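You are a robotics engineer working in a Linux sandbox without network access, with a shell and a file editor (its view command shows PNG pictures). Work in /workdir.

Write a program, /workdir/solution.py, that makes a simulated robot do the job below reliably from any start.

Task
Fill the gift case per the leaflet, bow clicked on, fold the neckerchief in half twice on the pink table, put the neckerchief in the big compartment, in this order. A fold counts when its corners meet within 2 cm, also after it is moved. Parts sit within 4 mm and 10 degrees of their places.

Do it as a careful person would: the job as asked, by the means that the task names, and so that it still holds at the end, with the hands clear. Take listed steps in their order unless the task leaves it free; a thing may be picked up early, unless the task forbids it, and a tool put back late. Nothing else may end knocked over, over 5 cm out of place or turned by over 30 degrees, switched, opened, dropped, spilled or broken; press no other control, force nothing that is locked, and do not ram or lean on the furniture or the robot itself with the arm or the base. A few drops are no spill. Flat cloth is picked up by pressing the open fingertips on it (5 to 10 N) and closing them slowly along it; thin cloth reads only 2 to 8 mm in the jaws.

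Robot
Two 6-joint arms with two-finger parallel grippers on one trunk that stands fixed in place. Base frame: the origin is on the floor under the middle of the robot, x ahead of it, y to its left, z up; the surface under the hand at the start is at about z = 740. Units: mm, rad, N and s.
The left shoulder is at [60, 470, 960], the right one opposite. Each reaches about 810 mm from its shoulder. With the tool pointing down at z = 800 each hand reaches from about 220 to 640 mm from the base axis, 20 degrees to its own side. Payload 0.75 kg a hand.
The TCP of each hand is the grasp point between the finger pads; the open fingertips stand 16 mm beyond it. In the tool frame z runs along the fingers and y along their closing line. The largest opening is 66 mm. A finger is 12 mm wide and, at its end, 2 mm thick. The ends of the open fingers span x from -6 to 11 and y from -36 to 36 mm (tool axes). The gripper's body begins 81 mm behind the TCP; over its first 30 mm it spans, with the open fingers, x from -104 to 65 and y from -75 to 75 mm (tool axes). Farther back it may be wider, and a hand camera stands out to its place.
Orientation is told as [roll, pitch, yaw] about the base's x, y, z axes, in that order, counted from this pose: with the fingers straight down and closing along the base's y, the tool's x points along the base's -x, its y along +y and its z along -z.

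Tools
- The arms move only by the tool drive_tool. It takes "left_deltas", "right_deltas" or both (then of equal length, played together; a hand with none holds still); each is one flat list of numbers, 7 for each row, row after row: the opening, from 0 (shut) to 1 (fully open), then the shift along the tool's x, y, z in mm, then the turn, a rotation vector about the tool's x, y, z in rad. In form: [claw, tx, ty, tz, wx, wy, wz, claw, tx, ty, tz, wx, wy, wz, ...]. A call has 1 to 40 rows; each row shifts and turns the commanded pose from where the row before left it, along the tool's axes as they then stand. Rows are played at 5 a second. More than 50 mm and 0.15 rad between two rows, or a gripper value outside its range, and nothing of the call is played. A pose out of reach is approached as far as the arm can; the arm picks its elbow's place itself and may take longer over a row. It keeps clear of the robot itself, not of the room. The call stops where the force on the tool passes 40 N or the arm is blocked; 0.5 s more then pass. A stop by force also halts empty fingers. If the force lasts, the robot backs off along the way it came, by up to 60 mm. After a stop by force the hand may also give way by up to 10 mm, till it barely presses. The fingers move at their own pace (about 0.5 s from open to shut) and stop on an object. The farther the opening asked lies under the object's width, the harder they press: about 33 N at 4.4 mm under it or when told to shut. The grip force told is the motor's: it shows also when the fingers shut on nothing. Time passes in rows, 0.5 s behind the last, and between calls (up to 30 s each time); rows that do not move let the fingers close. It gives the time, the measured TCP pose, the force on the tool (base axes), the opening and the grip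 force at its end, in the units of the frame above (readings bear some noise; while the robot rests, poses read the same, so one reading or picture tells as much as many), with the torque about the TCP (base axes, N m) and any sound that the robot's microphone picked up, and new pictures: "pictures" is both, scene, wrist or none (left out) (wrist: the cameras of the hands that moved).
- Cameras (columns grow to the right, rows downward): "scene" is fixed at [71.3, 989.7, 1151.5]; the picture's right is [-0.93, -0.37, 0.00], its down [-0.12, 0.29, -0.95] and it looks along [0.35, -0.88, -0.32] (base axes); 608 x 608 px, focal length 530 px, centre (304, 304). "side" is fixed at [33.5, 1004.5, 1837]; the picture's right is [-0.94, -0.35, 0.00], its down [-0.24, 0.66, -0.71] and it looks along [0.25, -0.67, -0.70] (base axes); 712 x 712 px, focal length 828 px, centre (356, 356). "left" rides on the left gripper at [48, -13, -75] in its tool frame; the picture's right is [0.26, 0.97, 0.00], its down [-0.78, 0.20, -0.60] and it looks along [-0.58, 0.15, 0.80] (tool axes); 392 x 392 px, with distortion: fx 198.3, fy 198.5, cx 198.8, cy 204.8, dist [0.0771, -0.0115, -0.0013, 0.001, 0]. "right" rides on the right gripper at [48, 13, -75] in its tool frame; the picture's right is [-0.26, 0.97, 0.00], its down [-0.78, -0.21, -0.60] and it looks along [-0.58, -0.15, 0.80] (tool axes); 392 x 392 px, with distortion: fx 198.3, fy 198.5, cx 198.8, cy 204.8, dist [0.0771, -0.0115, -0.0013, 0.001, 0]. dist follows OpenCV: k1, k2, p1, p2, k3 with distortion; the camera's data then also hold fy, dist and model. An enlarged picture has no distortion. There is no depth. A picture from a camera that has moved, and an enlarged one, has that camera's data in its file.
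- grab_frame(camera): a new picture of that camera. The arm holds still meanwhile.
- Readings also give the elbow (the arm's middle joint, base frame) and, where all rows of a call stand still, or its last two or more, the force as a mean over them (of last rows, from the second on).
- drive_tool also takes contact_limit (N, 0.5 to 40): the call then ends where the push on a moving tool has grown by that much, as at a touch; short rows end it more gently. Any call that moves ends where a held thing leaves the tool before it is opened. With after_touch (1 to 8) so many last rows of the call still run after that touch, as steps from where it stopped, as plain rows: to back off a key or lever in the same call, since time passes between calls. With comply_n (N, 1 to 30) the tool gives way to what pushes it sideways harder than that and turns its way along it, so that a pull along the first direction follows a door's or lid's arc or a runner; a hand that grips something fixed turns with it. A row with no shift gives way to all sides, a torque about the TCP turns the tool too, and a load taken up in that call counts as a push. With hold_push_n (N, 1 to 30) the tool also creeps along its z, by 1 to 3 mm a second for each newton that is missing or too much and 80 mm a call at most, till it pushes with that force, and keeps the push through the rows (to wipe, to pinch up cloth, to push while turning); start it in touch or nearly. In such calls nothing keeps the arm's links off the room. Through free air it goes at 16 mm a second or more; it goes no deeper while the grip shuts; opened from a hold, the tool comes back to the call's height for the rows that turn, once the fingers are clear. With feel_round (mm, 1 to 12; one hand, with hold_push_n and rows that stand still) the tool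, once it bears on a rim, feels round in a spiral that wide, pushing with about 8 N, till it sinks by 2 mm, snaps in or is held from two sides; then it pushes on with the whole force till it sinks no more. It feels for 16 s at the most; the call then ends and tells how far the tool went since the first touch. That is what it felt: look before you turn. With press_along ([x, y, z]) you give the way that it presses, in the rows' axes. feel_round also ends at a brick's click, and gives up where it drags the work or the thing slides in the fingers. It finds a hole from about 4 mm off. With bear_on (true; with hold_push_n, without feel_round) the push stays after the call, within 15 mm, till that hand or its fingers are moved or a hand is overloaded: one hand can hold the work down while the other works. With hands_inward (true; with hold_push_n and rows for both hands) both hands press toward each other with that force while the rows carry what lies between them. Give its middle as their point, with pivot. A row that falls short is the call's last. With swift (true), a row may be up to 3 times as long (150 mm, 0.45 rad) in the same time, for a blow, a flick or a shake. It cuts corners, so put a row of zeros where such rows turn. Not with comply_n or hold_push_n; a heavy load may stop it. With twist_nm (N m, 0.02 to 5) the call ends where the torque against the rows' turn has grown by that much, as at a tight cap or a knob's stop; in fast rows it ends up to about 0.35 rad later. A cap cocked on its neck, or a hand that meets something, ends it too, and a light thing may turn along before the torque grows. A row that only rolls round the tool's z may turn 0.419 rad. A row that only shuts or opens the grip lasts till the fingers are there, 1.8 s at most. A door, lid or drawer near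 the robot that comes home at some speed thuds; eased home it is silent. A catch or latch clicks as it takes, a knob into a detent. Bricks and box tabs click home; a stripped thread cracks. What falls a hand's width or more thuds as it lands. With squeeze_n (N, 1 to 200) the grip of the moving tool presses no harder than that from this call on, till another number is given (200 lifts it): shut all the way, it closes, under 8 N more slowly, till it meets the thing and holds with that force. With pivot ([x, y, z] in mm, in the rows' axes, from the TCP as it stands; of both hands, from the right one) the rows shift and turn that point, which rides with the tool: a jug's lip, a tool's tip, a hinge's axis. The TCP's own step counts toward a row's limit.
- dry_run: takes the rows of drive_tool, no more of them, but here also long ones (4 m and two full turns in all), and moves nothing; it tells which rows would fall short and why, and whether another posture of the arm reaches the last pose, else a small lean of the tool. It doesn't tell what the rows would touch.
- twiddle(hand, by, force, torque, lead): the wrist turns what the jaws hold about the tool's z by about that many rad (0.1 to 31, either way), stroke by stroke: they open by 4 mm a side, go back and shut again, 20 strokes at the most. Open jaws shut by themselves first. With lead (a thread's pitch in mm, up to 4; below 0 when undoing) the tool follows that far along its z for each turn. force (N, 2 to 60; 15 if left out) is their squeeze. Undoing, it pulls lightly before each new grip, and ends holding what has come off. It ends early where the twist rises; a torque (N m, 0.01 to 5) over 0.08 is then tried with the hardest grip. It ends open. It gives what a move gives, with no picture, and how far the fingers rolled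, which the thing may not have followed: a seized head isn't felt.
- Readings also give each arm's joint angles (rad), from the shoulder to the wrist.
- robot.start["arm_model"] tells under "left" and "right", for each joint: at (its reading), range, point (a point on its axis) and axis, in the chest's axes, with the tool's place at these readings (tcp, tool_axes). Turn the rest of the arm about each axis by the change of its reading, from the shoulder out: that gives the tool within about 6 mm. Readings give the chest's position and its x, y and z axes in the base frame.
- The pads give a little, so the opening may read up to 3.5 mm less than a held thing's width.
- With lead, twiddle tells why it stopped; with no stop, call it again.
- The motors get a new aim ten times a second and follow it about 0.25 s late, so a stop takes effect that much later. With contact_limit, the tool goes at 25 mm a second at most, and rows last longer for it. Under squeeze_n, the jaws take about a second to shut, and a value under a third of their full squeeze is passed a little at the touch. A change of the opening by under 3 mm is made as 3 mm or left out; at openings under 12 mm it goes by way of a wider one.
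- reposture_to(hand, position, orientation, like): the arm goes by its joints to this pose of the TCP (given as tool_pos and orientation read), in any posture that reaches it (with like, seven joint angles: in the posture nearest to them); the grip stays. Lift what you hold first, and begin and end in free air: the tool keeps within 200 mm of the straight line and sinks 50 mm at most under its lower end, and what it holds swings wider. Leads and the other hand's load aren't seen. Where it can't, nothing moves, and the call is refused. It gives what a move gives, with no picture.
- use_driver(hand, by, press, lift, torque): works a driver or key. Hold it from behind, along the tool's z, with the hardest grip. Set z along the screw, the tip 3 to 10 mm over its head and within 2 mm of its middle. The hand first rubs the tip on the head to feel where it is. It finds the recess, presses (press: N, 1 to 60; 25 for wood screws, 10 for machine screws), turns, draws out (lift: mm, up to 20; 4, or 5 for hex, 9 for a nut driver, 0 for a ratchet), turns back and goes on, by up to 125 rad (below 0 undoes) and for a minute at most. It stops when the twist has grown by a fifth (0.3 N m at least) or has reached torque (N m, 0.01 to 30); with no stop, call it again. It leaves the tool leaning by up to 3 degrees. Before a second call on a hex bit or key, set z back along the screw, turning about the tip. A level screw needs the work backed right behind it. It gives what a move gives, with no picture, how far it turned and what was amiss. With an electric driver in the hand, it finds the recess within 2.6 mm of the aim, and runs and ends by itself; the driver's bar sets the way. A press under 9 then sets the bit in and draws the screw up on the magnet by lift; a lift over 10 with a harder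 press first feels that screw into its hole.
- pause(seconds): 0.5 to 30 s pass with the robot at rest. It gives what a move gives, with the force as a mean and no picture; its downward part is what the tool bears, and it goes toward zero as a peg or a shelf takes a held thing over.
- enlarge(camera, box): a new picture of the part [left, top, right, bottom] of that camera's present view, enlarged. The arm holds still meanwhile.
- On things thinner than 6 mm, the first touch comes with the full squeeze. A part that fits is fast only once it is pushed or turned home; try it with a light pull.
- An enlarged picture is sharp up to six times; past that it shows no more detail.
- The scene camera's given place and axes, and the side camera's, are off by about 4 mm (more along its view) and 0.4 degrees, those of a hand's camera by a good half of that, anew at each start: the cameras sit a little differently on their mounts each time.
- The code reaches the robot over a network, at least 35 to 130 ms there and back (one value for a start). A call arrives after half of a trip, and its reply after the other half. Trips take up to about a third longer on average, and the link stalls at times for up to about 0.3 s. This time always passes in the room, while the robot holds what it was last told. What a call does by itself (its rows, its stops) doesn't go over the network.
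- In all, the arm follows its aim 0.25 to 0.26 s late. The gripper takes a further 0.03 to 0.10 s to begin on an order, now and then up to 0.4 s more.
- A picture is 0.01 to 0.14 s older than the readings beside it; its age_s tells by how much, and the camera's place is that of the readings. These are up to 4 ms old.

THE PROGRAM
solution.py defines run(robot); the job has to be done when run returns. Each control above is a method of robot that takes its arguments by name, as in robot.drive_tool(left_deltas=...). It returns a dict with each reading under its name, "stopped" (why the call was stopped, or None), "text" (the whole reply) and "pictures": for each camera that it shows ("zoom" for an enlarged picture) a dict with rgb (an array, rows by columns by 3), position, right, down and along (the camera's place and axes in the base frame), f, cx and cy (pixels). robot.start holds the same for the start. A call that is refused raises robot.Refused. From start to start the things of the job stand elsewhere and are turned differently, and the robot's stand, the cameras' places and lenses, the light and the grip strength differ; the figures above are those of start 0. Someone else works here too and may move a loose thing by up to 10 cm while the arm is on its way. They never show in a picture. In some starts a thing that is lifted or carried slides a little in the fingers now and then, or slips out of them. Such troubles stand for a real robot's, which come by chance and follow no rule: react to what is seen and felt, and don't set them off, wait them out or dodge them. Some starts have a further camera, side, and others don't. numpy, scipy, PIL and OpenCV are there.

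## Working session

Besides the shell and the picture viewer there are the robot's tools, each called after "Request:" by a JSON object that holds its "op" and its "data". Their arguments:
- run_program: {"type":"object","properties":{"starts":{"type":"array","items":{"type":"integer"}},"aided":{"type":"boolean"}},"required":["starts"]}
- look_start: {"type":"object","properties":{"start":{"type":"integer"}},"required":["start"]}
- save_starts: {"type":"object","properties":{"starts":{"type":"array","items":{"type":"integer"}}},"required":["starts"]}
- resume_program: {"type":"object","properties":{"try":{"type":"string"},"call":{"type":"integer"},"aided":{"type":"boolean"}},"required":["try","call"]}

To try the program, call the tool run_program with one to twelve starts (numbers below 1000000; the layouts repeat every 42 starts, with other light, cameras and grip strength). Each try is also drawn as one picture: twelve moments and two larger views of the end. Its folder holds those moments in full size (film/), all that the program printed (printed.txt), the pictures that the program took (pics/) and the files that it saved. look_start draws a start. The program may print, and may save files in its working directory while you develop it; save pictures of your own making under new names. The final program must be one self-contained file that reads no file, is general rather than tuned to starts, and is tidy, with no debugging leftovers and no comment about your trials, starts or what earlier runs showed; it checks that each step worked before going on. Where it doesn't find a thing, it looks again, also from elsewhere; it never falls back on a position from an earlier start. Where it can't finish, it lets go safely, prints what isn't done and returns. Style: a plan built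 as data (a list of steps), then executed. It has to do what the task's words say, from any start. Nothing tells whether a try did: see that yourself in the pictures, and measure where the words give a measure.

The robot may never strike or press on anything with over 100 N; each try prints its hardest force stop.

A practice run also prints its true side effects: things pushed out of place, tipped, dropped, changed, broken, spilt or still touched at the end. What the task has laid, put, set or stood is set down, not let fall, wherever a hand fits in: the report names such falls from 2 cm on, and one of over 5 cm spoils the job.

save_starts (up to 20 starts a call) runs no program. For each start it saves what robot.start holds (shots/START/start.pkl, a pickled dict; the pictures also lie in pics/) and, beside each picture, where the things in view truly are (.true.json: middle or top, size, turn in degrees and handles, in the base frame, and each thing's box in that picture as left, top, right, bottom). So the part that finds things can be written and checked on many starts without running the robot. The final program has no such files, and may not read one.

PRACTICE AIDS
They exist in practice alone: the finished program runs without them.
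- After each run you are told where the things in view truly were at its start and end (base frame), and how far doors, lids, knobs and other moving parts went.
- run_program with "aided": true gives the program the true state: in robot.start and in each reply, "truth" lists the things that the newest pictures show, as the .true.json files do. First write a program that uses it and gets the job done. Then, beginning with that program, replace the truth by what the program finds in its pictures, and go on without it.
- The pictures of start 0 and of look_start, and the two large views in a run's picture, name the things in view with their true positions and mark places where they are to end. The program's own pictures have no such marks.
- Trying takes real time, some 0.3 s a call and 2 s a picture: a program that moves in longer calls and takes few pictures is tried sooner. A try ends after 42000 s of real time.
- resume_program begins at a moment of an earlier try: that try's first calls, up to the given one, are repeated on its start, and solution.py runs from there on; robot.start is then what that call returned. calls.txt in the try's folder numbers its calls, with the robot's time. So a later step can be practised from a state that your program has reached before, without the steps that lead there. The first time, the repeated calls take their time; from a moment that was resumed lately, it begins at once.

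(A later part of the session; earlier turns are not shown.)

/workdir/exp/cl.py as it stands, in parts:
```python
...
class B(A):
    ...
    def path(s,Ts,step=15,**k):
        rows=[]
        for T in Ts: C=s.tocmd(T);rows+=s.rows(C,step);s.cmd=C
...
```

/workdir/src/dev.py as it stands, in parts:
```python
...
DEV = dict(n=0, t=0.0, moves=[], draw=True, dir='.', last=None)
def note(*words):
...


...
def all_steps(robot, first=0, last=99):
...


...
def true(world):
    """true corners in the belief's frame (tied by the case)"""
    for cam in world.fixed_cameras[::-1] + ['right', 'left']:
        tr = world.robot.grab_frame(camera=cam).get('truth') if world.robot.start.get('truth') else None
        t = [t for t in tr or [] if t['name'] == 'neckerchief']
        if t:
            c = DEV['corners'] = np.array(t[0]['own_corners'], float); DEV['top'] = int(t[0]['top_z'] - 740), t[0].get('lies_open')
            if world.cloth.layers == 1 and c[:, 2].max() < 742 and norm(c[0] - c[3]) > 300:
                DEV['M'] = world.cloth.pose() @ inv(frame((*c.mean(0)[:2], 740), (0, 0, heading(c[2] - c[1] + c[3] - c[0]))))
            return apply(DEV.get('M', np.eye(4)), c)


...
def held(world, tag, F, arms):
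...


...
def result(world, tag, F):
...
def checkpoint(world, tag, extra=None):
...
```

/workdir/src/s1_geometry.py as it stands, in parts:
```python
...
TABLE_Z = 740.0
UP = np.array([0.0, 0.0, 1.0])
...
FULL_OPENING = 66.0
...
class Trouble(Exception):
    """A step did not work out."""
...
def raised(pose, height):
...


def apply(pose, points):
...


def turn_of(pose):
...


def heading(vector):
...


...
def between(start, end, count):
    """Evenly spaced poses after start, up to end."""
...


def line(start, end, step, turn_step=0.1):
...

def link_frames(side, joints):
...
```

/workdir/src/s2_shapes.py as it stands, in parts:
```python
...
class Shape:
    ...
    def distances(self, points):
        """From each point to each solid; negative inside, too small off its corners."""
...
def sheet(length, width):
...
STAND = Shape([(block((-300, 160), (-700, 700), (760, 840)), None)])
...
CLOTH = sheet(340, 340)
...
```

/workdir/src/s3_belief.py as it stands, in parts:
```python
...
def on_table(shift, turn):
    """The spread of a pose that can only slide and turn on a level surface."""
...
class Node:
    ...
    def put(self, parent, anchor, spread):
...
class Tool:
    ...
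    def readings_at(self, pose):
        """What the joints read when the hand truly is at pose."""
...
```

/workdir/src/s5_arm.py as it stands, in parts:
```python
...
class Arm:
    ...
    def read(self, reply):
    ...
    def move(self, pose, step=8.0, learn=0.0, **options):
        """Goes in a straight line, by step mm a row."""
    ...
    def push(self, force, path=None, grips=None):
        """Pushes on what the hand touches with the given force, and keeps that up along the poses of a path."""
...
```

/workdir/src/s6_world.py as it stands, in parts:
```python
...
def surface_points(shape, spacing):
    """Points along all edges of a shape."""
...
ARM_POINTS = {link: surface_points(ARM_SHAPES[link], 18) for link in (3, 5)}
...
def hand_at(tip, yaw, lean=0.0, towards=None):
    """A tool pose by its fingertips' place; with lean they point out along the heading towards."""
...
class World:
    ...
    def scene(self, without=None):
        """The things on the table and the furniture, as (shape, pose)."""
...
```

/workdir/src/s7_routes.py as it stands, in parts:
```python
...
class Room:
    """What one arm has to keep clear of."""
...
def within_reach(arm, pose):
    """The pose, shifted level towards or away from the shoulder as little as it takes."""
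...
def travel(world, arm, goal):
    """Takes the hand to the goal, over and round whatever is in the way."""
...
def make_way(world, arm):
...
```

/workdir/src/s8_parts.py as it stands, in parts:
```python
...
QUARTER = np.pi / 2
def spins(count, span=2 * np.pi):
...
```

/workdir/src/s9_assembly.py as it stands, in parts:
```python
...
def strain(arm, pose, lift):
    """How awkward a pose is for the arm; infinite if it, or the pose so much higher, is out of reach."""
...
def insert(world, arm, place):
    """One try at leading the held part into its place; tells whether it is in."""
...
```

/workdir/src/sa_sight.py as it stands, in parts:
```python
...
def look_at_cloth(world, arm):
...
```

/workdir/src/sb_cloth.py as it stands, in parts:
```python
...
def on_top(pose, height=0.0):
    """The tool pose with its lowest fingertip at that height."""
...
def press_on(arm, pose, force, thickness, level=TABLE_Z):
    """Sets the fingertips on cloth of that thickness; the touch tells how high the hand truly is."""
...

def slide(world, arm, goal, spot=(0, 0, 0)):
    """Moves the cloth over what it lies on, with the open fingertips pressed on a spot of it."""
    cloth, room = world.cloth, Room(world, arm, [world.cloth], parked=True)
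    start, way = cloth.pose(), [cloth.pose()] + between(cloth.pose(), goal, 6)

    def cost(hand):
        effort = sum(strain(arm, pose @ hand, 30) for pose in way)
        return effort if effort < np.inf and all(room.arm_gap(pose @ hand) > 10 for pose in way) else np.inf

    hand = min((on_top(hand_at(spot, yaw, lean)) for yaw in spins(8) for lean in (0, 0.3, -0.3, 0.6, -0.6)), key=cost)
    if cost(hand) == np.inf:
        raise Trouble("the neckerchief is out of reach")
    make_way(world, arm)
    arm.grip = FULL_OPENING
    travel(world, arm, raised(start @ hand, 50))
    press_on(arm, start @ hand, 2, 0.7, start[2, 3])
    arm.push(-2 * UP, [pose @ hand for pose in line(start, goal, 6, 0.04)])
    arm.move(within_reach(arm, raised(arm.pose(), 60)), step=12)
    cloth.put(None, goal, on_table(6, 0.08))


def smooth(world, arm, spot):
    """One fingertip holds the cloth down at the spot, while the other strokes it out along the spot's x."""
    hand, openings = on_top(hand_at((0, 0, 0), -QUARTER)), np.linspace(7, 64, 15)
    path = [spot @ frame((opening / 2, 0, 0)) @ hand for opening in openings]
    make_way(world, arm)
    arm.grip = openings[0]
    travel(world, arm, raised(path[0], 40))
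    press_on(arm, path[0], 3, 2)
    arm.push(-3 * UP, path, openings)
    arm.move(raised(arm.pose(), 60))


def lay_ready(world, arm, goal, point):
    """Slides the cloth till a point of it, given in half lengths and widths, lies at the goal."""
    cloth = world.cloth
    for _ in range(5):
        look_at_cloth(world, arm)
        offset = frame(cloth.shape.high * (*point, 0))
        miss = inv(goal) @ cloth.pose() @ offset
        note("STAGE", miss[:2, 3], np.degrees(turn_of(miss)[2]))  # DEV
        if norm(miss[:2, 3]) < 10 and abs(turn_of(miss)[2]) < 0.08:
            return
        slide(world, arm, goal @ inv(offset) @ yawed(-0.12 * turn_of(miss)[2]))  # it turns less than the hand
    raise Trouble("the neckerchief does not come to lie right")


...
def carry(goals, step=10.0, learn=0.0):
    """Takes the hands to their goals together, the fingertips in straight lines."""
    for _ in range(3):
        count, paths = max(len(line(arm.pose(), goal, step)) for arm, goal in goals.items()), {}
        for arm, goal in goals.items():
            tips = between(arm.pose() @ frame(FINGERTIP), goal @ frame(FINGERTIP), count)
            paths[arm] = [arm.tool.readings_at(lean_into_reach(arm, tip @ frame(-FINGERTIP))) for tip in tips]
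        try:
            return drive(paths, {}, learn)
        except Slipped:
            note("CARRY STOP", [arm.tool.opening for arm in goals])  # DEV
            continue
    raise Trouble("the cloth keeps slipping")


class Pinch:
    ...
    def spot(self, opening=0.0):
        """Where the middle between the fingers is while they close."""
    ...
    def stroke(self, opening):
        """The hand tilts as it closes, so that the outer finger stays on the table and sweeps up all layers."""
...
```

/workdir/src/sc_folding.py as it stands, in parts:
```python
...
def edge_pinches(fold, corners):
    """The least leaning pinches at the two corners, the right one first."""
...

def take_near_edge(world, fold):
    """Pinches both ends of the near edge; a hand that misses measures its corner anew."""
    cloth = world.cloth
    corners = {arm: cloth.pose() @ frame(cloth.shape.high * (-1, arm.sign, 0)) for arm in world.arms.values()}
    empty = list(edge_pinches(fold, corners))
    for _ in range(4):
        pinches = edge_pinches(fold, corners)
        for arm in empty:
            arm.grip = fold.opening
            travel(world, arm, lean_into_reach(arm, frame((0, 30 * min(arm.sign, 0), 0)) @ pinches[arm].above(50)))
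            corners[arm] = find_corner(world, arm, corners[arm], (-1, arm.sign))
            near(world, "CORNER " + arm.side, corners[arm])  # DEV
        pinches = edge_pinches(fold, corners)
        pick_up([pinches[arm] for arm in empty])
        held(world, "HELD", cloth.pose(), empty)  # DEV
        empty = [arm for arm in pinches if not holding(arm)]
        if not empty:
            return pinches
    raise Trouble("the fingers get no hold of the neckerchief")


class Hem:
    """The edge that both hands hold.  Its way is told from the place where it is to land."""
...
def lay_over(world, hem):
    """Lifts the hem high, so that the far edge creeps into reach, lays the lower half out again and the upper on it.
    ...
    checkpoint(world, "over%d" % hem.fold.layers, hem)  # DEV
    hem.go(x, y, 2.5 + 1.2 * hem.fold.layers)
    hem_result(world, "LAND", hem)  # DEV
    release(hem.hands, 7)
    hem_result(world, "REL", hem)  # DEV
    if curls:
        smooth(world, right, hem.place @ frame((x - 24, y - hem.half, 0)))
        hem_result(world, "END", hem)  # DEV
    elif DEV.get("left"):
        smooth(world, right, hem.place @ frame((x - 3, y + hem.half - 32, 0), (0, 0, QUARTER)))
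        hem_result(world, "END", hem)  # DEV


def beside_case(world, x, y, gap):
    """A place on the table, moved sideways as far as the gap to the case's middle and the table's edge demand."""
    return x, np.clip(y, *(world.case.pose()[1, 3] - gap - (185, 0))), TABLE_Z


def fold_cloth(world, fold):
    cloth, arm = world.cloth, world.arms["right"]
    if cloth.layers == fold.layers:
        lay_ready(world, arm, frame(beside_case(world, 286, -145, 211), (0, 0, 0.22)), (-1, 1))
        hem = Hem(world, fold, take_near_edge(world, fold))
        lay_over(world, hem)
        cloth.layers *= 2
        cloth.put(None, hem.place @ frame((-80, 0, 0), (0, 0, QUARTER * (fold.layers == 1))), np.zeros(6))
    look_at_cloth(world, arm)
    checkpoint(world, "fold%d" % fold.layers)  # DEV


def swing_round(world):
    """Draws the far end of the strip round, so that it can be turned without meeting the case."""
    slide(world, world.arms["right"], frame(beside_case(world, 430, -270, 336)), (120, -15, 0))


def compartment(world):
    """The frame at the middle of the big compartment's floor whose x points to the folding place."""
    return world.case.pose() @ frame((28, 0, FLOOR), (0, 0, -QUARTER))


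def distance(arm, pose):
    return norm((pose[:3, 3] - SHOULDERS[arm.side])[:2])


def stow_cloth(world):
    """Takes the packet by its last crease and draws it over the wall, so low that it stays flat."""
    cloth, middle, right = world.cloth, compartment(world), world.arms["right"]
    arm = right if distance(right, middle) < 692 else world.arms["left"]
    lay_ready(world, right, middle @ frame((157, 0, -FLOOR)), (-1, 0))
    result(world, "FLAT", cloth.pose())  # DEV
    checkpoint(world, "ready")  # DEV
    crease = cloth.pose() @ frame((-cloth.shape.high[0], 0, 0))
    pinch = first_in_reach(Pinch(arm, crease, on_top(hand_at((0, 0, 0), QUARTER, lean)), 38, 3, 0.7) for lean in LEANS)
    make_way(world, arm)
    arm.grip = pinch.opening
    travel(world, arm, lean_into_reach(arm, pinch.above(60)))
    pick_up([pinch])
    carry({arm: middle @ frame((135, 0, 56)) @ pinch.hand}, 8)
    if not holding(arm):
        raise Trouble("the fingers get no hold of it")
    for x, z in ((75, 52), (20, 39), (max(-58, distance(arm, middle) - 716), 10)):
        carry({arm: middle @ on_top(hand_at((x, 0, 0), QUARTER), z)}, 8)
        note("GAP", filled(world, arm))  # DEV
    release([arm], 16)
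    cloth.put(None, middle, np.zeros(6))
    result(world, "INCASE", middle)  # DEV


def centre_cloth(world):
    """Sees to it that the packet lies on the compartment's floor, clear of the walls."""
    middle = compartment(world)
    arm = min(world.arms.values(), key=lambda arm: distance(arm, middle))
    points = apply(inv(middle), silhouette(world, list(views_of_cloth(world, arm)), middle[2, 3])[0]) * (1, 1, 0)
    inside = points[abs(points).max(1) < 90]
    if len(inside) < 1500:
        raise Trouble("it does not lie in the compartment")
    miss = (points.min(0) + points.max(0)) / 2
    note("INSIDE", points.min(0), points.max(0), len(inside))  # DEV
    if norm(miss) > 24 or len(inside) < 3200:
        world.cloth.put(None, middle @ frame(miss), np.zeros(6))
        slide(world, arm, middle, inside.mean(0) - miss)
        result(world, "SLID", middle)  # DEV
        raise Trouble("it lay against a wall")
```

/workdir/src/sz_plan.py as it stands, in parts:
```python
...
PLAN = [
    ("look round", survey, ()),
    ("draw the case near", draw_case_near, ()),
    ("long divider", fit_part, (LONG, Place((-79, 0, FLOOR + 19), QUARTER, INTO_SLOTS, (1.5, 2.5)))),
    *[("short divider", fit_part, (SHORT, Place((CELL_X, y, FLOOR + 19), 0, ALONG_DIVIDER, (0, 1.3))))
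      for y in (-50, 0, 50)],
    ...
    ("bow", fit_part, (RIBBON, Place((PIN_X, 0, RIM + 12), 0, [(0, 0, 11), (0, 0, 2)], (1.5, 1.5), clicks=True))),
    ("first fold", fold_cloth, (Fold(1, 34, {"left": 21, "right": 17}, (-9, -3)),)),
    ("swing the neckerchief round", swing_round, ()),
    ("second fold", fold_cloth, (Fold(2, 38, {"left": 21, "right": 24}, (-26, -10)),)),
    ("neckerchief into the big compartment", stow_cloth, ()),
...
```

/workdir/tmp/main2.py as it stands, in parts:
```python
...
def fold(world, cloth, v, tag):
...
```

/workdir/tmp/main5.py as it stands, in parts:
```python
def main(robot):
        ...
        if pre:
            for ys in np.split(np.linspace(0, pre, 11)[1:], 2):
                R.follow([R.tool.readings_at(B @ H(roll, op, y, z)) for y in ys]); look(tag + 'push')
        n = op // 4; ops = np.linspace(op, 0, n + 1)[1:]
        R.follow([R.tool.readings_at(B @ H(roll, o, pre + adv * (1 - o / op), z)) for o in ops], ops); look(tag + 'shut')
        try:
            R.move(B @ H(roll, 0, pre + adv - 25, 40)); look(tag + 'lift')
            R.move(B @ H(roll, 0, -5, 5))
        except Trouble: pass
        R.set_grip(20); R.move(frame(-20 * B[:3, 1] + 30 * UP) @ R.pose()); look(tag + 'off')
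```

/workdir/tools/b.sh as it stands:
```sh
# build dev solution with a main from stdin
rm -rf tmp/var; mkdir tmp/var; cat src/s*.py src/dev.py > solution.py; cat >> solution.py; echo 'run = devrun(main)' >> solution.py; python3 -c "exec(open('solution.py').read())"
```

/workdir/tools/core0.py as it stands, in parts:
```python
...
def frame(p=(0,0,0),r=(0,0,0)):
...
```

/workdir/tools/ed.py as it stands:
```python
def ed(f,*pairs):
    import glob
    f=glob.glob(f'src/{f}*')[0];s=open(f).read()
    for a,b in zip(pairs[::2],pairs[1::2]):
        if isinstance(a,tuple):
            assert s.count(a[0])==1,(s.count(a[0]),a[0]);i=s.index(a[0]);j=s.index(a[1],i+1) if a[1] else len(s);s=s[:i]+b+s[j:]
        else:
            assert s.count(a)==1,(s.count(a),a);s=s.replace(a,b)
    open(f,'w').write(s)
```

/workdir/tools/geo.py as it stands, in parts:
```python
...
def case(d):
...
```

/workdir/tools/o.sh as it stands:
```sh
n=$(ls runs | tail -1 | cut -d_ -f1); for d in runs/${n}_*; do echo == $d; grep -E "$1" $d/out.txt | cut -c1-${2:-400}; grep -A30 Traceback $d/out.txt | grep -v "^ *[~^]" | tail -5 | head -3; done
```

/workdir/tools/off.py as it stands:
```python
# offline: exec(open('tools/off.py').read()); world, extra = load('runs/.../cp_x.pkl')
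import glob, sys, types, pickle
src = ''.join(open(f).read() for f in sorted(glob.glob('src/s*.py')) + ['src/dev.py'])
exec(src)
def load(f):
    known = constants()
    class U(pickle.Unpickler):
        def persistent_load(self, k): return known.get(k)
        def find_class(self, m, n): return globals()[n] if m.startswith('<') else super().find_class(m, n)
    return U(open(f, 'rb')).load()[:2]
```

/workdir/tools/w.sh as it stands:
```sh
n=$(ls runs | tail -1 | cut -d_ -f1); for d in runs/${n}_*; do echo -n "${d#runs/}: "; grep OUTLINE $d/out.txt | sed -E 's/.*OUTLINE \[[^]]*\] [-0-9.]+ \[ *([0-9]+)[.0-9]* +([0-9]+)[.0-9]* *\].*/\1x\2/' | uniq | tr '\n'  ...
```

```bash
cd /workdir && cat > tmp/e.py <<'EOF'
import sys; sys.path.insert(0,'tools')
from ed import ed
ed('sb', '''        except Slipped:
            for arm in paths:''', '''        except Trouble:
            for arm in paths:''',
 'def lay_ready(world, arm, goal, point):', 'def lay_ready(world, arm, goal, point, will_do=lambda: True):',
 'abs(turn_of(miss)[2]) < 0.08:', 'abs(turn_of(miss)[2]) < 0.08 and will_do():',
 'press_on(arm, path[0], 3, 2)', 'press_on(arm, path[0], 3, 2, spot[2, 3])',
 'def slide(', '''def room_round(world, pose):
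    """How far the cloth at that pose would be from the other things, up to 10 mm."""
    edges = apply(raised(pose, 2), surface_points(world.cloth.shape, 10))
    return min([10] + [shape.distances(apply(inv(place), edges)).min() for shape, place in world.scene(world.cloth)[2:]])


def slide(''')
ed('sc', ('    elif DEV.get("left")', 'def compartment('), '''

def beside_case(world, x, y, gap):
    """A place on the table, moved sideways as far as the gap to the case's middle and the table's edge demand."""
    return x, np.clip(y, *(world.case.pose()[1, 3] - gap - (185, 0))), TABLE_Z


def room_behind(world, fold, pose):
    """How much nearer to the robot's stand the hands could come when they pinch the cloth at that pose."""
    hands = []
    for arm, pinch in edge_pinches(fold, near_corners(world, pose)).items():
        hand = pinch.stroke(pinch.opening)
        hands += [hand, link_frames(arm.side, arm.tool.readings_at(hand))[-1]]
    return min(STAND.distances(apply(hand, ARM_POINTS[5])).min() for hand in hands) - 12


def folding_place(world, fold):
    """Where the near left corner is to lie: turned to the left arm and well out, as far as the leaflet allows."""
    def room(corner):
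        pose = corner @ frame(world.cloth.shape.high * (1, -1, 0))
        behind = room_behind(world, fold, pose)
        return behind > 5, min(room_round(world, frame((-20, 0, 0)) @ pose, 32) - 20, behind)

    return max((frame(beside_case(world, 286 - 2.5 * k, -145, 211), (0, 0, max(0.22 - 0.02 * k, 0.03))) for k in range(16)),
               key=room)


def fold_cloth(world, fold):
    cloth, arm = world.cloth, world.arms["right"]
    if cloth.layers == fold.layers:
        note("PLACE", folding_place(world, fold)[:2, 3])  # DEV
        lay_ready(world, arm, folding_place(world, fold), (-1, 1), lambda: room_behind(world, fold, cloth.pose()) > 0)
        hem = Hem(world, fold, take_near_edge(world, fold))
        lay_over(world, hem)
        cloth.layers *= 2
        cloth.put(None, hem.place @ frame((-80, 0, 0), (0, 0, QUARTER * (fold.layers == 1))), np.zeros(6))
    look_at_cloth(world, arm)
    checkpoint(world, "fold%d" % fold.layers)  # DEV


def swing_round(world):
    """Draws the far end of the strip round, so that it can be turned without meeting the case."""
    slide(world, world.arms["right"], frame(beside_case(world, world.cloth.pose()[0, 3] + 35, -270, 336)), (120, -15, 0))


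''',
 'def take_near_edge(', '''def near_corners(world, pose):
    return {arm: pose @ frame(world.cloth.shape.high * (-1, arm.sign, 0)) for arm in world.arms.values()}


def take_near_edge(''',
 ('    cloth = world.cloth\n    corners = {arm', '    empty = list('), '    corners = near_corners(world, world.cloth.pose())\n',
 'held(world, "HELD", cloth.pose()', 'held(world, "HELD", world.cloth.pose()',
 'max(-58, distance', 'max(-42, distance',
 '''        raise Trouble("it lay against a wall")
''', '''        raise Trouble("it lay against a wall")
    smooth(world, arm, middle @ frame((points[:, 0].min() + 64, miss[1], 0), (0, 0, np.pi)))
    result(world, "FINAL", middle)  # DEV
''')
ed('sb', 'def room_round(world, pose):', 'def room_round(world, pose, enough):', ', up to 10 mm.', '.', 'min([10] +', 'min([enough] +')
ed('sz', '(-26, -10)', '(-28, -10)', '(-9, -3)', '(-9, -4)')
EOF
python3 tmp/e.py
cat > tmp/t.py <<'EOF'
exec(open('tools/off.py').read())
import json
world, _ = load('runs/064_start0/cp_fold1.pkl')
leaf=next(n for n in world.things if n.name=='leaflet')
for s,(x,y,a) in {9:(721,-24,-98),5:(714,-75,-93),17:(695,-72,-89),18:(720,29,-92),25:(717,114,-94),31:(755,51,-94),0:(770,-20,-90),6:(770,-54,-88),24:(772,-15,-89),3:(781,-74,-79)}.items():
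    for f in glob.glob(f'shots/{s}/pics/*side*.true.json'):
        d=json.load(open(f)); d=d if isinstance(d,list) else d.get('things',d)
        c=np.array(next(t for t in d if t['name']=='neckerchief')['own_corners'])
    C=frame((*c.mean(0)[:2],740),(0,0,heading(c[2]-c[1])))
    leaf.put(None,frame((x,y,740),(0,0,np.radians(a+90)))@frame((-92,0,0)),np.zeros(6))
    world.cloth.shape=CLOTH; t=time.time()
    G=folding_place(world,PLAN[12][2][0]); P=G@frame((170,-170,0))
    print(s,G[:2,3].round(),round(heading(G[:,0]),2),'behind',int(room_behind(world,PLAN[12][2][0],P)),[int(room_round(world,p,50)) for p in [C]+between(C,P,8)],round(time.time()-t,1),end=' | ')
    world.cloth.shape=sheet(332,155); S=G@frame((75,-160,0),(0,0,QUARTER)); W=frame((S[0,3]+35,-270,740))
    G=folding_place(world,PLAN[14][2][0]); P=G@frame((166,-77,0))
    print(G[0,3],[int(room_round(world,p,50)) for p in between(S,W,6)+between(W,P,4)])
EOF
python3 tmp/t.py
```

```text
9 [ 251. -149.] 0.03 behind 5 [-2, -2, -2, -2, -2, -1, -2, 1, 7] 0.2 | 253.5 [50, 50, 50, 50, 50, 50, 45, 34, 23, 11]
5 [ 254. -149.] 0.03 behind 7 [7, 8, 9, 9, 10, 11, 11, 12, 12] 0.1 | 258.5 [50, 50, 50, 50, 50, 50, 50, 41, 28, 14]
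17 [ 254. -149.] 0.03 behind 7 [-2, -2, -2, -2, -2, -2, 0, 4, 8] 0.2 | 256.0 [50, 50, 50, 50, 50, 50, 50, 40, 27, 13]
18 [ 261. -149.] 0.03 behind 15 [21, 21, 20, 20, 20, 20, 19, 18, 17] 0.1 | 268.5 [50, 50, 50, 50, 50, 50, 50, 42, 29, 14]
25 [ 268. -149.] 0.08 behind 20 [19, 16, 14, 12, 16, 20, 24, 28, 32] 0.2 | 268.5 [50, 50, 50, 50, 50, 50, 50, 50, 50, 33]
31 [ 281. -149.] 0.18 behind 27 [50, 43, 30, 17, 6, 11, 15, 17, 17] 0.2 | 283.5 [50, 50, 50, 50, 50, 50, 48, 40, 31, 20]
0 [ 286. -149.] 0.22 behind 30 [50, 50, 50, 46, 40, 36, 31, 25, 20] 0.2 | 286.0 [50, 50, 50, 50, 50, 50, 50, 50, 42, 31]
6 [ 286. -149.] 0.22 behind 30 [30, 30, 32, 34, 37, 41, 35, 27, 20] 0.2 | 286.0 [50, 50, 50, 50, 50, 50, 50, 50, 48, 37]
24 [ 286. -149.] 0.22 behind 30 [42, 43, 45, 43, 42, 37, 34, 29, 26] 0.2 | 286.0 [50, 50, 50, 50, 50, 50, 50, 50, 47, 37]
3 [ 286. -149.] 0.22 behind 30 [31, 34, 38, 41, 45, 49, 50, 50, 47] 0.2 | 286.0 [50, 50, 50, 50, 50, 50, 50, 50, 50, 47]
```

```bash
cd /workdir && cat > tmp/e.py <<'EOF'
import sys; sys.path.insert(0,'tools')
from ed import ed
ed('sb', ('def slide(', 'def smooth('), '''def sliding_way(world, goal):
    """The cloth's poses on its way to the goal; it first backs off from what it would be pushed against."""
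    start = world.cloth.pose()
    turns = [frame((-back, 0, 0)) @ start for back in (0, 20, 40, 60)]
    turn = max(turns, key=lambda turn: min(room_round(world, pose, 4) for pose in between(goal, turn, 8)))
    return [start] + line(start, turn, 6) + line(turn, goal, 6, 0.04)


def slide(world, arm, goal, spot=(0, 0, 0)):
    """Moves the cloth over what it lies on, with the open fingertips pressed on a spot of it."""
    way, room = sliding_way(world, goal), Room(world, arm, [world.cloth], parked=True)

    def cost(hand):
        poses = [pose @ hand for pose in way[::6] + [goal]]
        effort = sum(strain(arm, pose, 30) for pose in poses)
        return effort if effort < np.inf and min(map(room.arm_gap, poses)) > 10 else np.inf

    hand = min((on_top(hand_at(spot, yaw, lean)) for yaw in spins(8) for lean in (0, 0.3, -0.3, 0.6, -0.6)), key=cost)
    if cost(hand) == np.inf:
        raise Trouble("the neckerchief is out of reach")
    make_way(world, arm)
    arm.grip = FULL_OPENING
    travel(world, arm, within_reach(arm, raised(way[0] @ hand, 50)))
    press_on(arm, way[0] @ hand, 2, 0.7, goal[2, 3])
    arm.push(-2 * UP, [pose @ hand for pose in way[1:]])
    arm.move(within_reach(arm, raised(arm.pose(), 60)), step=12)
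    world.cloth.put(None, goal, on_table(6, 0.08))


''')
EOF
python3 tmp/e.py
cat > tmp/cloth.py <<'EOF'
def main(robot):
    DEV.update(draw=False, checkpoints=True)
    globals()['TRIES'] = 2
    all_steps(robot, 12)
EOF
cat tmp/cloth.py | sh tools/b.sh; for s in 0 53 5; do awk '/STEP greeting/,/STEP bow/' runs/064_start$s/out.txt | grep -E "take|ERR|entered|misfit|down|RETRY|SEATED" | cut -c1-130 | sed 's/MISSING.*//' | tr -s ' '; echo; done
```

```text
390 take greeting card left 2.33 [-16.9 26. 120. -9.3 63.2 -10.4] 30.00
398 ERR greet [-1.5 1. 0. ] 0 
411 ERR greet [ 0.7 0.2 -0.6] -0 
421 entered [ 0.1 -0.3 5.4] [ 2. -0.5 3. ]
421 RETRY greeting card
424 ERR greet [ 0.6 0.6 -0.5] 1 
436 entered [-3.6 1.5 -5.4] [ 4.5 -3. -1.1]
436 ERR greet [0.4 0.9 0.1] 0 
436 misfit [ 2.6 4.2 -0.9] 1.40
436 RETRY greeting card
440 ERR greet [ 0.5 1.1 -0.6] 1 
448 entered [-0.1 0.7 -2. ] [10.2 -7.3 0.2]
448 ERR greet [ 1.9 -1. -0. ] -0 
448 misfit [-0.4 -0.2 3. ] 0.33
450 down [ 0.1 -0.5 -0. ] [-4.4 4.2 4.3] 
453 SEATED greet True [0.2 0.1 0.2] 0.24 true [-0.6 0.6 0. ] yaw 91.0 tilt 0 case [396.0, 64.0] -89.0

388 take greeting card left 2.28 [-16.3 26. 120.1 -8.9 63.2 -9.9] 30.00
396 ERR greet [ 0.1 -0.1 0. ] 0 
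406 ERR greet [1. 0.3 1.6] 0 
415 entered [0.4 0.2 1.1] [ 6.4 -3.9 -2.1]
415 ERR greet [ 1.3 -0.2 1.7] -0 
415 misfit [-0.2 -0.7 6.7] 0.30
417 down [ 0.6 -0.3 1.6] [-6.8 4.7 3.4] 
420 SEATED greet True [-0.8 -0.8 3.3] 10.05 true [-0.6 0. 0. ] yaw 90.0 tilt 0 case [397.0, 65.0] -90.0
423 take greeting card left 3.17 [-33.5 64.6 37.9 -41.6 62.1 69.2] 41.65
431 ERR greet [0.4 1. 1.9] 0 
441 ERR greet [ 0.5 0.6 -0.6] 1 
448 entered [ 0.9 -0.2 4.3] [-0.6 2.7 2.7]
448 ERR greet [0. 1.2 0.3] 0 
448 misfit [ 0.2 -0.4 10.3] 3.09
448 RETRY greeting card
451 ERR greet [0.2 0.5 0. ] 0 
459 entered [ 1.2 -1.7 6.6] [ 1.7 -0.4 1.9]
459 RETRY greeting card
462 ERR greet [-0. 1.4 0.3] 0 
470 entered [ 1.3 -2.1 6.5] [-1.1 0.8 2.2]
470 RETRY greeting card
473 ERR greet [-0.7 1.4 -0.2] 0 
480 entered [ 1. -0.8 6.3] [ 5.6 -2.1 2.8]
480 RETRY greeting card
483 ERR greet [-0.3 1. 0.6] 0 
493 entered [-0.7 -0.2 0.4] [ 4.3 -2.2 -0.9]
493 ERR greet [-0.1 1.8 0.3] 0 
493 misfit [-0.2 0.7 5.3] 0.50
494 down [-0.2 1.1 0.4] [-4.9 2.4 2.3] 
497 SEATED greet True [0.5 0.3 0.6] 0.22 true [-0.6 0. 0. ] yaw 90.0 tilt 0 case [395.0, 66.0] -90.0

350 take greeting card left 2.25 [-17.9 26.1 119.8 -9.9 63.2 -11.1] 30.00
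358 ERR greet [0.3 1.1 0. ] 0 
370 ERR greet [ 0.5 1.1 -0.3] 0 
378 entered [ 1.5 -3.7 6.7] [ 5.6 -4.1 2.3]
378 RETRY greeting card
381 ERR greet [ 1.2 1.3 -0.1] 0 
389 entered [-0.2 0.3 -4.2] [ 9.6 -6. -1.1]
389 ERR greet [0.4 1.4 0.6] 0 
389 misfit [0.4 0.2 0.6] 0.23
390 down [ 0.3 -0.5 0.4] [-7.8 5.1 1.4] 
393 SEATED greet True [-0.3 0.1 0.9] 0.40 true [-0.6 -1. 0. ] yaw 89.0 tilt 0 case [394.0, 67.0] -90.0
```

Request:
{"op": "run_program", "data": {"starts": [5,9,17,18,25,31], "aided": true}}

```text
start 5: the program ran to its end; ended at 127 s after 73 calls; force stops 0; side effects: wg scarf is still touched; picture: runs/066_start5/film.png
truly, at the start (base frame, mm): long divider middle [415.0, 202.0, 765.0], turned 0.0 degrees; short divider middle [285.0, 333.0, 765.0], turned -90.0 degrees; short divider middle [285.0, 297.0, 765.0], turned -90.0 degrees; short divider middle [285.0, 261.0, 765.0], turned -90.0 degrees; greeting card middle [285.0, 369.0, 767.0], turned 0.0 degrees; soap box middle [672.0, 214.0, 779.0], turned 159.0 degrees; rose water bottle middle [521.0, 252.0, 785.0], turned 88.0 degrees; amber oil bottle middle [565.0, 422.0, 785.0], turned -13.0 degrees; incense box middle [579.0, 353.0, 779.0], turned 22.0 degrees; red bow middle [337.0, 464.0, 752.0], turned 40.0 degrees; neckerchief middle [432.0, -327.0, 740.0], its own corners [[268.0, -151.0, 740.0], [256.0, -491.0, 740.0], [596.0, -503.0, 740.0], [608.0, -163.0, 740.0]], 100% lying open; pink table top [580.0, -70.0, 740.0], turned -90.0 degrees; big compartment top [447.0, 45.0, 746.0], turned -90.0 degrees; gift case middle [415.0, 45.0, 765.0], turned -90.0 degrees
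truly, at the end (base frame, mm): long divider middle [415.0, 202.0, 765.0], turned 0.0 degrees; short divider middle [285.0, 333.0, 765.0], turned -90.0 degrees; short divider middle [285.0, 297.0, 765.0], turned -90.0 degrees; short divider middle [285.0, 261.0, 765.0], turned -90.0 degrees; greeting card middle [285.0, 369.0, 767.0], turned 0.0 degrees; soap box middle [672.0, 214.0, 779.0], turned 159.0 degrees; rose water bottle middle [521.0, 252.0, 785.0], turned 88.0 degrees; amber oil bottle middle [565.0, 422.0, 785.0], turned -13.0 degrees; incense box middle [579.0, 353.0, 779.0], turned 22.0 degrees; red bow middle [337.0, 464.0, 752.0], turned 40.0 degrees; neckerchief middle [414.0, -312.0, 741.0], its own corners [[270.0, -151.0, 743.0], [282.0, -480.0, 748.0], [587.0, -477.0, 740.0], [577.0, -138.0, 740.0]], 95% lying open; pink table top [580.0, -70.0, 740.0], turned -90.0 degrees; big compartment top [426.0, 67.0, 746.0], turned -90.0 degrees; gift case middle [394.0, 67.0, 765.0], turned -90.0 degrees

start 9: the program ran to its end; ended at 260 s after 152 calls; force stops 0; side effects: wg scarf is still touched; picture: runs/066_start9/film.png
truly, at the start (base frame, mm): long divider middle [415.0, 202.0, 765.0], turned 0.0 degrees; short divider middle [285.0, 333.0, 765.0], turned -90.0 degrees; short divider middle [285.0, 297.0, 765.0], turned -90.0 degrees; short divider middle [285.0, 261.0, 765.0], turned -90.0 degrees; greeting card middle [285.0, 369.0, 767.0], turned 0.0 degrees; soap box middle [463.0, 302.0, 779.0], turned 13.0 degrees; rose water bottle middle [481.0, 430.0, 785.0], turned -144.0 degrees; amber oil bottle middle [585.0, 247.0, 785.0], turned 162.0 degrees; incense box middle [626.0, 356.0, 779.0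], turned -103.0 degrees; red bow middle [371.0, 318.0, 752.0], turned 40.0 degrees; neckerchief middle [457.0, -299.0, 740.0], its own corners [[335.0, -92.0, 740.0], [250.0, -421.0, 740.0], [579.0, -506.0, 740.0], [664.0, -177.0, 743.0]], 100% lying open; pink table top [580.0, -70.0, 740.0], turned -90.0 degrees; big compartment top [447.0, 45.0, 746.0], turned -90.0 degrees; gift case middle [415.0, 45.0, 765.0], turned -90.0 degrees; gift case leaflet middle [721.0, -24.0, 873.0], turned -98.0 degrees
truly, at the end (base frame, mm): long divider middle [415.0, 202.0, 765.0], turned 0.0 degrees; short divider middle [285.0, 333.0, 765.0], turned -90.0 degrees; short divider middle [285.0, 297.0, 765.0], turned -90.0 degrees; short divider middle [285.0, 261.0, 765.0], turned -90.0 degrees; greeting card middle [285.0, 369.0, 767.0], turned 0.0 degrees; soap box middle [463.0, 302.0, 779.0], turned 13.0 degrees; rose water bottle middle [481.0, 430.0, 785.0], turned -144.0 degrees; amber oil bottle middle [585.0, 247.0, 785.0], turned 162.0 degrees; incense box middle [626.0, 356.0, 779.0], turned -103.0 degrees; red bow middle [371.0, 318.0, 752.0], turned 40.0 degrees; neckerchief middle [435.0, -221.0, 741.0], its own corners [[603.0, -274.0, 747.0], [273.0, -297.0, 742.0], [268.0, -293.0, 740.0], [604.0, -283.0, 740.0]], 49% lying open; pink table top [580.0, -70.0, 740.0], turned -90.0 degrees; big compartment top [427.0, 66.0, 746.0], turned -90.0 degrees; gift case middle [395.0, 66.0, 765.0], turned -90.0 degrees

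start 17: the program ran to its end; ended at 194 s after 108 calls; force stops 0; side effects: wg scarf is still touched; picture: runs/066_start17/film.png
truly, at the start (base frame, mm): long divider middle [415.0, 202.0, 765.0], turned 0.0 degrees; short divider middle [285.0, 333.0, 765.0], turned -90.0 degrees; short divider middle [285.0, 297.0, 765.0], turned -90.0 degrees; short divider middle [285.0, 261.0, 765.0], turned -90.0 degrees; greeting card middle [285.0, 369.0, 767.0], turned 0.0 degrees; soap box middle [437.0, 489.0, 779.0], turned 96.0 degrees; rose water bottle middle [450.0, 307.0, 785.0], turned -84.0 degrees; amber oil bottle middle [458.0, 409.0, 785.0], turned 64.0 degrees; incense box middle [650.0, 324.0, 779.0], turned 66.0 degrees; red bow middle [556.0, 283.0, 752.0], turned -3.0 degrees; neckerchief middle [465.0, -291.0, 740.0], its own corners [[280.0, -138.0, 740.0], [313.0, -476.0, 740.0], [651.0, -443.0, 740.0], [618.0, -106.0, 743.0]], 100% lying open; pink table top [580.0, -70.0, 740.0], turned -90.0 degrees; big compartment top [447.0, 45.0, 746.0], turned -90.0 degrees; gift case middle [415.0, 45.0, 765.0], turned -90.0 degrees; gift case leaflet middle [695.0, -72.0, 873.0], turned -89.0 degrees
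truly, at the end (base frame, mm): long divider middle [415.0, 202.0, 765.0], turned 0.0 degrees; short divider middle [285.0, 333.0, 765.0], turned -90.0 degrees; short divider middle [285.0, 297.0, 765.0], turned -90.0 degrees; short divider middle [285.0, 261.0, 765.0], turned -90.0 degrees; greeting card middle [285.0, 369.0, 767.0], turned 0.0 degrees; soap box middle [437.0, 489.0, 779.0], turned 96.0 degrees; rose water bottle middle [450.0, 307.0, 785.0], turned -84.0 degrees; amber oil bottle middle [458.0, 409.0, 785.0], turned 64.0 degrees; incense box middle [650.0, 324.0, 779.0], turned 66.0 degrees; red bow middle [556.0, 283.0, 752.0], turned -3.0 degrees; neckerchief middle [413.0, -312.0, 741.0], its own corners [[266.0, -150.0, 740.0], [279.0, -477.0, 751.0], [586.0, -478.0, 740.0], [576.0, -139.0, 740.0]], 97% lying open; pink table top [580.0, -70.0, 740.0], turned -90.0 degrees; big compartment top [427.0, 67.0, 746.0], turned -90.0 degrees; gift case middle [395.0, 67.0, 765.0], turned -90.0 degrees; gift case leaflet middle [695.0, -72.0, 873.0], turned -89.0 degrees

start 18: the program ran to its end; ended at 296 s after 180 calls; force stops 0; side effects: none; picture: runs/066_start18/film.png
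truly, at the start (base frame, mm): long divider middle [415.0, 202.0, 765.0], turned 0.0 degrees; short divider middle [285.0, 333.0, 765.0], turned -90.0 degrees; short divider middle [285.0, 297.0, 765.0], turned -90.0 degrees; short divider middle [285.0, 261.0, 765.0], turned -90.0 degrees; greeting card middle [285.0, 369.0, 767.0], turned 0.0 degrees; soap box middle [613.0, 341.0, 779.0], turned -69.0 degrees; rose water bottle middle [410.0, 388.0, 785.0], turned 171.0 degrees; amber oil bottle middle [331.0, 481.0, 785.0], turned -145.0 degrees; incense box middle [415.0, 261.0, 779.0], turned -44.0 degrees; red bow middle [520.0, 366.0, 752.0], turned 172.0 degrees; neckerchief middle [404.0, -292.0, 740.0], its own corners [[263.0, -97.0, 740.0], [209.0, -433.0, 740.0], [545.0, -487.0, 740.0], [599.0, -151.0, 740.0]], 100% lying open; pink table top [580.0, -70.0, 740.0], turned -90.0 degrees; big compartment top [447.0, 45.0, 746.0], turned -90.0 degrees; gift case middle [415.0, 45.0, 765.0], turned -90.0 degrees; gift case leaflet middle [720.0, 29.0, 873.0], turned -92.0 degrees
truly, at the end (base frame, mm): long divider middle [415.0, 202.0, 765.0], turned 0.0 degrees; short divider middle [285.0, 333.0, 765.0], turned -90.0 degrees; short divider middle [285.0, 297.0, 765.0], turned -90.0 degrees; short divider middle [285.0, 261.0, 765.0], turned -90.0 degrees; greeting card middle [285.0, 369.0, 767.0], turned 0.0 degrees; soap box middle [613.0, 341.0, 779.0], turned -69.0 degrees; rose water bottle middle [410.0, 388.0, 785.0], turned 171.0 degrees; amber oil bottle middle [331.0, 481.0, 785.0], turned -145.0 degrees; incense box middle [415.0, 261.0, 779.0], turned -44.0 degrees; red bow middle [520.0, 366.0, 752.0], turned 172.0 degrees; neckerchief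 middle [367.0, -192.0, 745.0], its own corners [[429.0, -262.0, 742.0], [422.0, -253.0, 751.0], [421.0, -269.0, 746.0], [427.0, -264.0, 740.0]], 22% lying open; big compartment top [427.0, 63.0, 746.0], turned -90.0 degrees; gift case middle [396.0, 63.0, 765.0], turned -90.0 degrees; gift case leaflet middle [720.0, 29.0, 873.0], turned -92.0 degrees

start 25: the program ran to its end; ended at 451 s after 251 calls; force stops 0; side effects: none; picture: runs/066_start25/film.png
truly, at the start (base frame, mm): long divider middle [415.0, 202.0, 765.0], turned 0.0 degrees; short divider middle [285.0, 333.0, 765.0], turned -90.0 degrees; short divider middle [285.0, 297.0, 765.0], turned -90.0 degrees; short divider middle [285.0, 261.0, 765.0], turned -90.0 degrees; greeting card middle [285.0, 369.0, 767.0], turned 0.0 degrees; soap box middle [406.0, 509.0, 779.0], turned -132.0 degrees; rose water bottle middle [467.0, 264.0, 785.0], turned 103.0 degrees; amber oil bottle middle [514.0, 431.0, 785.0], turned 120.0 degrees; incense box middle [260.0, 414.0, 779.0], turned 17.0 degrees; red bow middle [434.0, 408.0, 752.0], turned 46.0 degrees; neckerchief middle [414.0, -252.0, 740.0], its own corners [[250.0, -76.0, 740.0], [238.0, -416.0, 740.0], [578.0, -428.0, 740.0], [590.0, -88.0, 740.0]], 100% lying open; pink table top [580.0, -70.0, 740.0], turned -90.0 degrees; big compartment top [447.0, 45.0, 746.0], turned -90.0 degrees; gift case middle [415.0, 45.0, 765.0], turned -90.0 degrees; gift case leaflet middle [717.0, 114.0, 873.0], turned -94.0 degrees
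truly, at the end (base frame, mm): long divider middle [415.0, 202.0, 765.0], turned 0.0 degrees; short divider middle [285.0, 333.0, 765.0], turned -90.0 degrees; short divider middle [285.0, 297.0, 765.0], turned -90.0 degrees; short divider middle [285.0, 261.0, 765.0], turned -90.0 degrees; greeting card middle [285.0, 369.0, 767.0], turned 0.0 degrees; soap box middle [406.0, 509.0, 779.0], turned -132.0 degrees; rose water bottle middle [467.0, 264.0, 785.0], turned 103.0 degrees; amber oil bottle middle [514.0, 431.0, 785.0], turned 120.0 degrees; incense box middle [260.0, 414.0, 779.0], turned 17.0 degrees; red bow middle [434.0, 408.0, 752.0], turned 46.0 degrees; neckerchief middle [421.0, 69.0, 749.0], its own corners [[359.0, 1.0, 747.0], [370.0, -3.0, 757.0], [369.0, 5.0, 753.0], [364.0, -6.0, 746.0]], 20% lying open; pink table top [580.0, -70.0, 740.0], turned -90.0 degrees; big compartment top [427.0, 66.0, 746.0], turned -90.0 degrees; gift case middle [395.0, 66.0, 765.0], turned -90.0 degrees; gift case leaflet middle [717.0, 114.0, 873.0], turned -94.0 degrees

start 31: the program ran to its end; ended at 436 s after 251 calls; force stops 0; side effects: none; picture: runs/066_start31/film.png
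truly, at the start (base frame, mm): long divider middle [415.0, 202.0, 765.0], turned 0.0 degrees; short divider middle [285.0, 333.0, 765.0], turned -90.0 degrees; short divider middle [285.0, 297.0, 765.0], turned -90.0 degrees; short divider middle [285.0, 261.0, 765.0], turned -90.0 degrees; greeting card middle [285.0, 369.0, 767.0], turned 0.0 degrees; soap box middle [540.0, 255.0, 779.0], turned -88.0 degrees; rose water bottle middle [550.0, 489.0, 785.0], turned 38.0 degrees; amber oil bottle middle [482.0, 460.0, 785.0], turned -100.0 degrees; incense box middle [351.0, 372.0, 779.0], turned 171.0 degrees; red bow middle [566.0, 334.0, 752.0], turned 6.0 degrees; neckerchief middle [441.0, -331.0, 740.0], its own corners [[337.0, -114.0, 740.0], [224.0, -435.0, 740.0], [545.0, -548.0, 740.0], [658.0, -227.0, 740.0]], 100% lying open; pink table top [580.0, -70.0, 740.0], turned -90.0 degrees; big compartment top [447.0, 45.0, 746.0], turned -90.0 degrees; gift case middle [415.0, 45.0, 765.0], turned -90.0 degrees; gift case leaflet middle [755.0, 51.0, 873.0], turned -94.0 degrees
truly, at the end (base frame, mm): long divider middle [415.0, 202.0, 765.0], turned 0.0 degrees; short divider middle [285.0, 333.0, 765.0], turned -90.0 degrees; short divider middle [285.0, 297.0, 765.0], turned -90.0 degrees; short divider middle [285.0, 261.0, 765.0], turned -90.0 degrees; greeting card middle [285.0, 369.0, 767.0], turned 0.0 degrees; soap box middle [540.0, 255.0, 779.0], turned -88.0 degrees; rose water bottle middle [550.0, 489.0, 785.0], turned 38.0 degrees; amber oil bottle middle [482.0, 460.0, 785.0], turned -100.0 degrees; incense box middle [351.0, 372.0, 779.0], turned 171.0 degrees; red bow middle [566.0, 334.0, 752.0], turned 6.0 degrees; neckerchief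 middle [416.0, 96.0, 750.0], its own corners [[352.0, 24.0, 746.0], [364.0, 27.0, 751.0], [362.0, 20.0, 752.0], [356.0, 24.0, 746.0]], 21% lying open; pink table top [580.0, -70.0, 740.0], turned -90.0 degrees; big compartment top [427.0, 65.0, 746.0], turned -90.0 degrees; gift case middle [396.0, 65.0, 765.0], turned -90.0 degrees; gift case leaflet middle [755.0, 51.0, 873.0], turned -94.0 degrees
```

```bash
cd /workdir && sh tools/o.sh '(REL1|END|INCASE|SLID|FINAL).* gap|TROUBLE|PLACE|INSIDE|STOP.*(force|reach)' 200; sh tools/w.sh; grep -c STAGE runs/066*/out.txt
```

```text
== runs/066_start17
78 PLACE [ 256. -145.]
143 STOP ["left hand out of reach, approached as fa: row 4 (row 4: the arm would meet the robot's body; short by 4.0 mm and 0.0 rad)"]
143 TROUBLE the arm was stopped
153 PLACE [ 256. -145.]
194 TROUBLE out of reach
== runs/066_start18
77 PLACE [ 261. -145.]
156 REL1 gap 17 xy 11 [[-3,-3,6],[-9,7,12]] [1,-7] 12 0.48
194 PLACE [ 266. -145.]
270 TROUBLE out of reach
282 PLACE [ 268.5 -145. ]
296 TROUBLE the neckerchief does not lie folded in half
== runs/066_start25
80 PLACE [ 268.5 -145. ]
164 REL1 gap 15 xy 13 [[-3,-13,7],[1,6,0]] [-2,-5] 11 0.48
203 PLACE [ 268.5 -145. ]
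315 END2 gap 15 xy 13 [[-6,-2,1],[-1,8,11],[-10,8,7]] [-4,-6] 32 0.23
417 INCASE4 gap 16 xy 13 [[-7,-5,0],[-2,5,11],[-6,8,7]] [80,-60] 32 0.20
433 INSIDE [-77.8 -71.9   0. ] [75.9 87.9  0. ] 5021
450 FINAL4 gap 15 xy 12 [[-7,-5,1],[-3,6,11],[-11,5,7]] [73,-60] 30 0.20
== runs/066_start31
78 PLACE [ 281.  -149.3]
163 REL1 gap 11 xy 5 [[-3,-3,8],[-1,5,10]] [-2,-4] 10 0.48
202 PLACE [ 286.  -149.2]
305 END2 gap 9 xy 8 [[0,2,0],[-1,8,5],[-1,3,6]] [1,-2] 32 0.23
403 INCASE4 gap 15 xy 12 [[0,-4,0],[-2,7,8],[5,7,9]] [78,-66] 36 0.21
418 INSIDE [-74. -78.   0.] [80. 82.  0.] 5073
435 FINAL4 gap 13 xy 12 [[0,-4,0],[-3,8,5],[4,6,6]] [42,-68] 39 0.21
== runs/066_start5
78 PLACE [ 258.5 -152.7]
127 TROUBLE out of reach
127 TROUBLE out of reach
== runs/066_start9
79 PLACE [ 266. -146.]
162 REL1 gap 11 xy 8 [[-8,-2,8],[5,6,2]] [-1,-5] 10 0.49
202 PLACE [ 266. -146.]
258 STOP ["left hand out of reach, approached as fa: row 4 (row 4: the arm would meet the robot's body; short by 3.0 mm and 0.0 rad)"]
258 TROUBLE the arm was stopped
260 STOP ["left hand out of reach, approached as fa: row 1 (row 1: the arm would meet the robot's body; short by 33.0 mm and 0.052 rad)"]
260 TROUBLE the arm was stopped
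066_start17: 
066_start18: 333x154 330x153 329x152 146x155 
066_start25: 330x144 328x145 148x155 147x154 148x154 
066_start31: 333x149 332x151 332x150 147x155 148x155 147x156 
066_start5: 
066_start9: 331x154 329x154 329x153 
runs/066_start17/out.txt:4
runs/066_start18/out.txt:4
runs/066_start25/out.txt:7
runs/066_start31/out.txt:7
runs/066_start5/out.txt:2
runs/066_start9/out.txt:4
```

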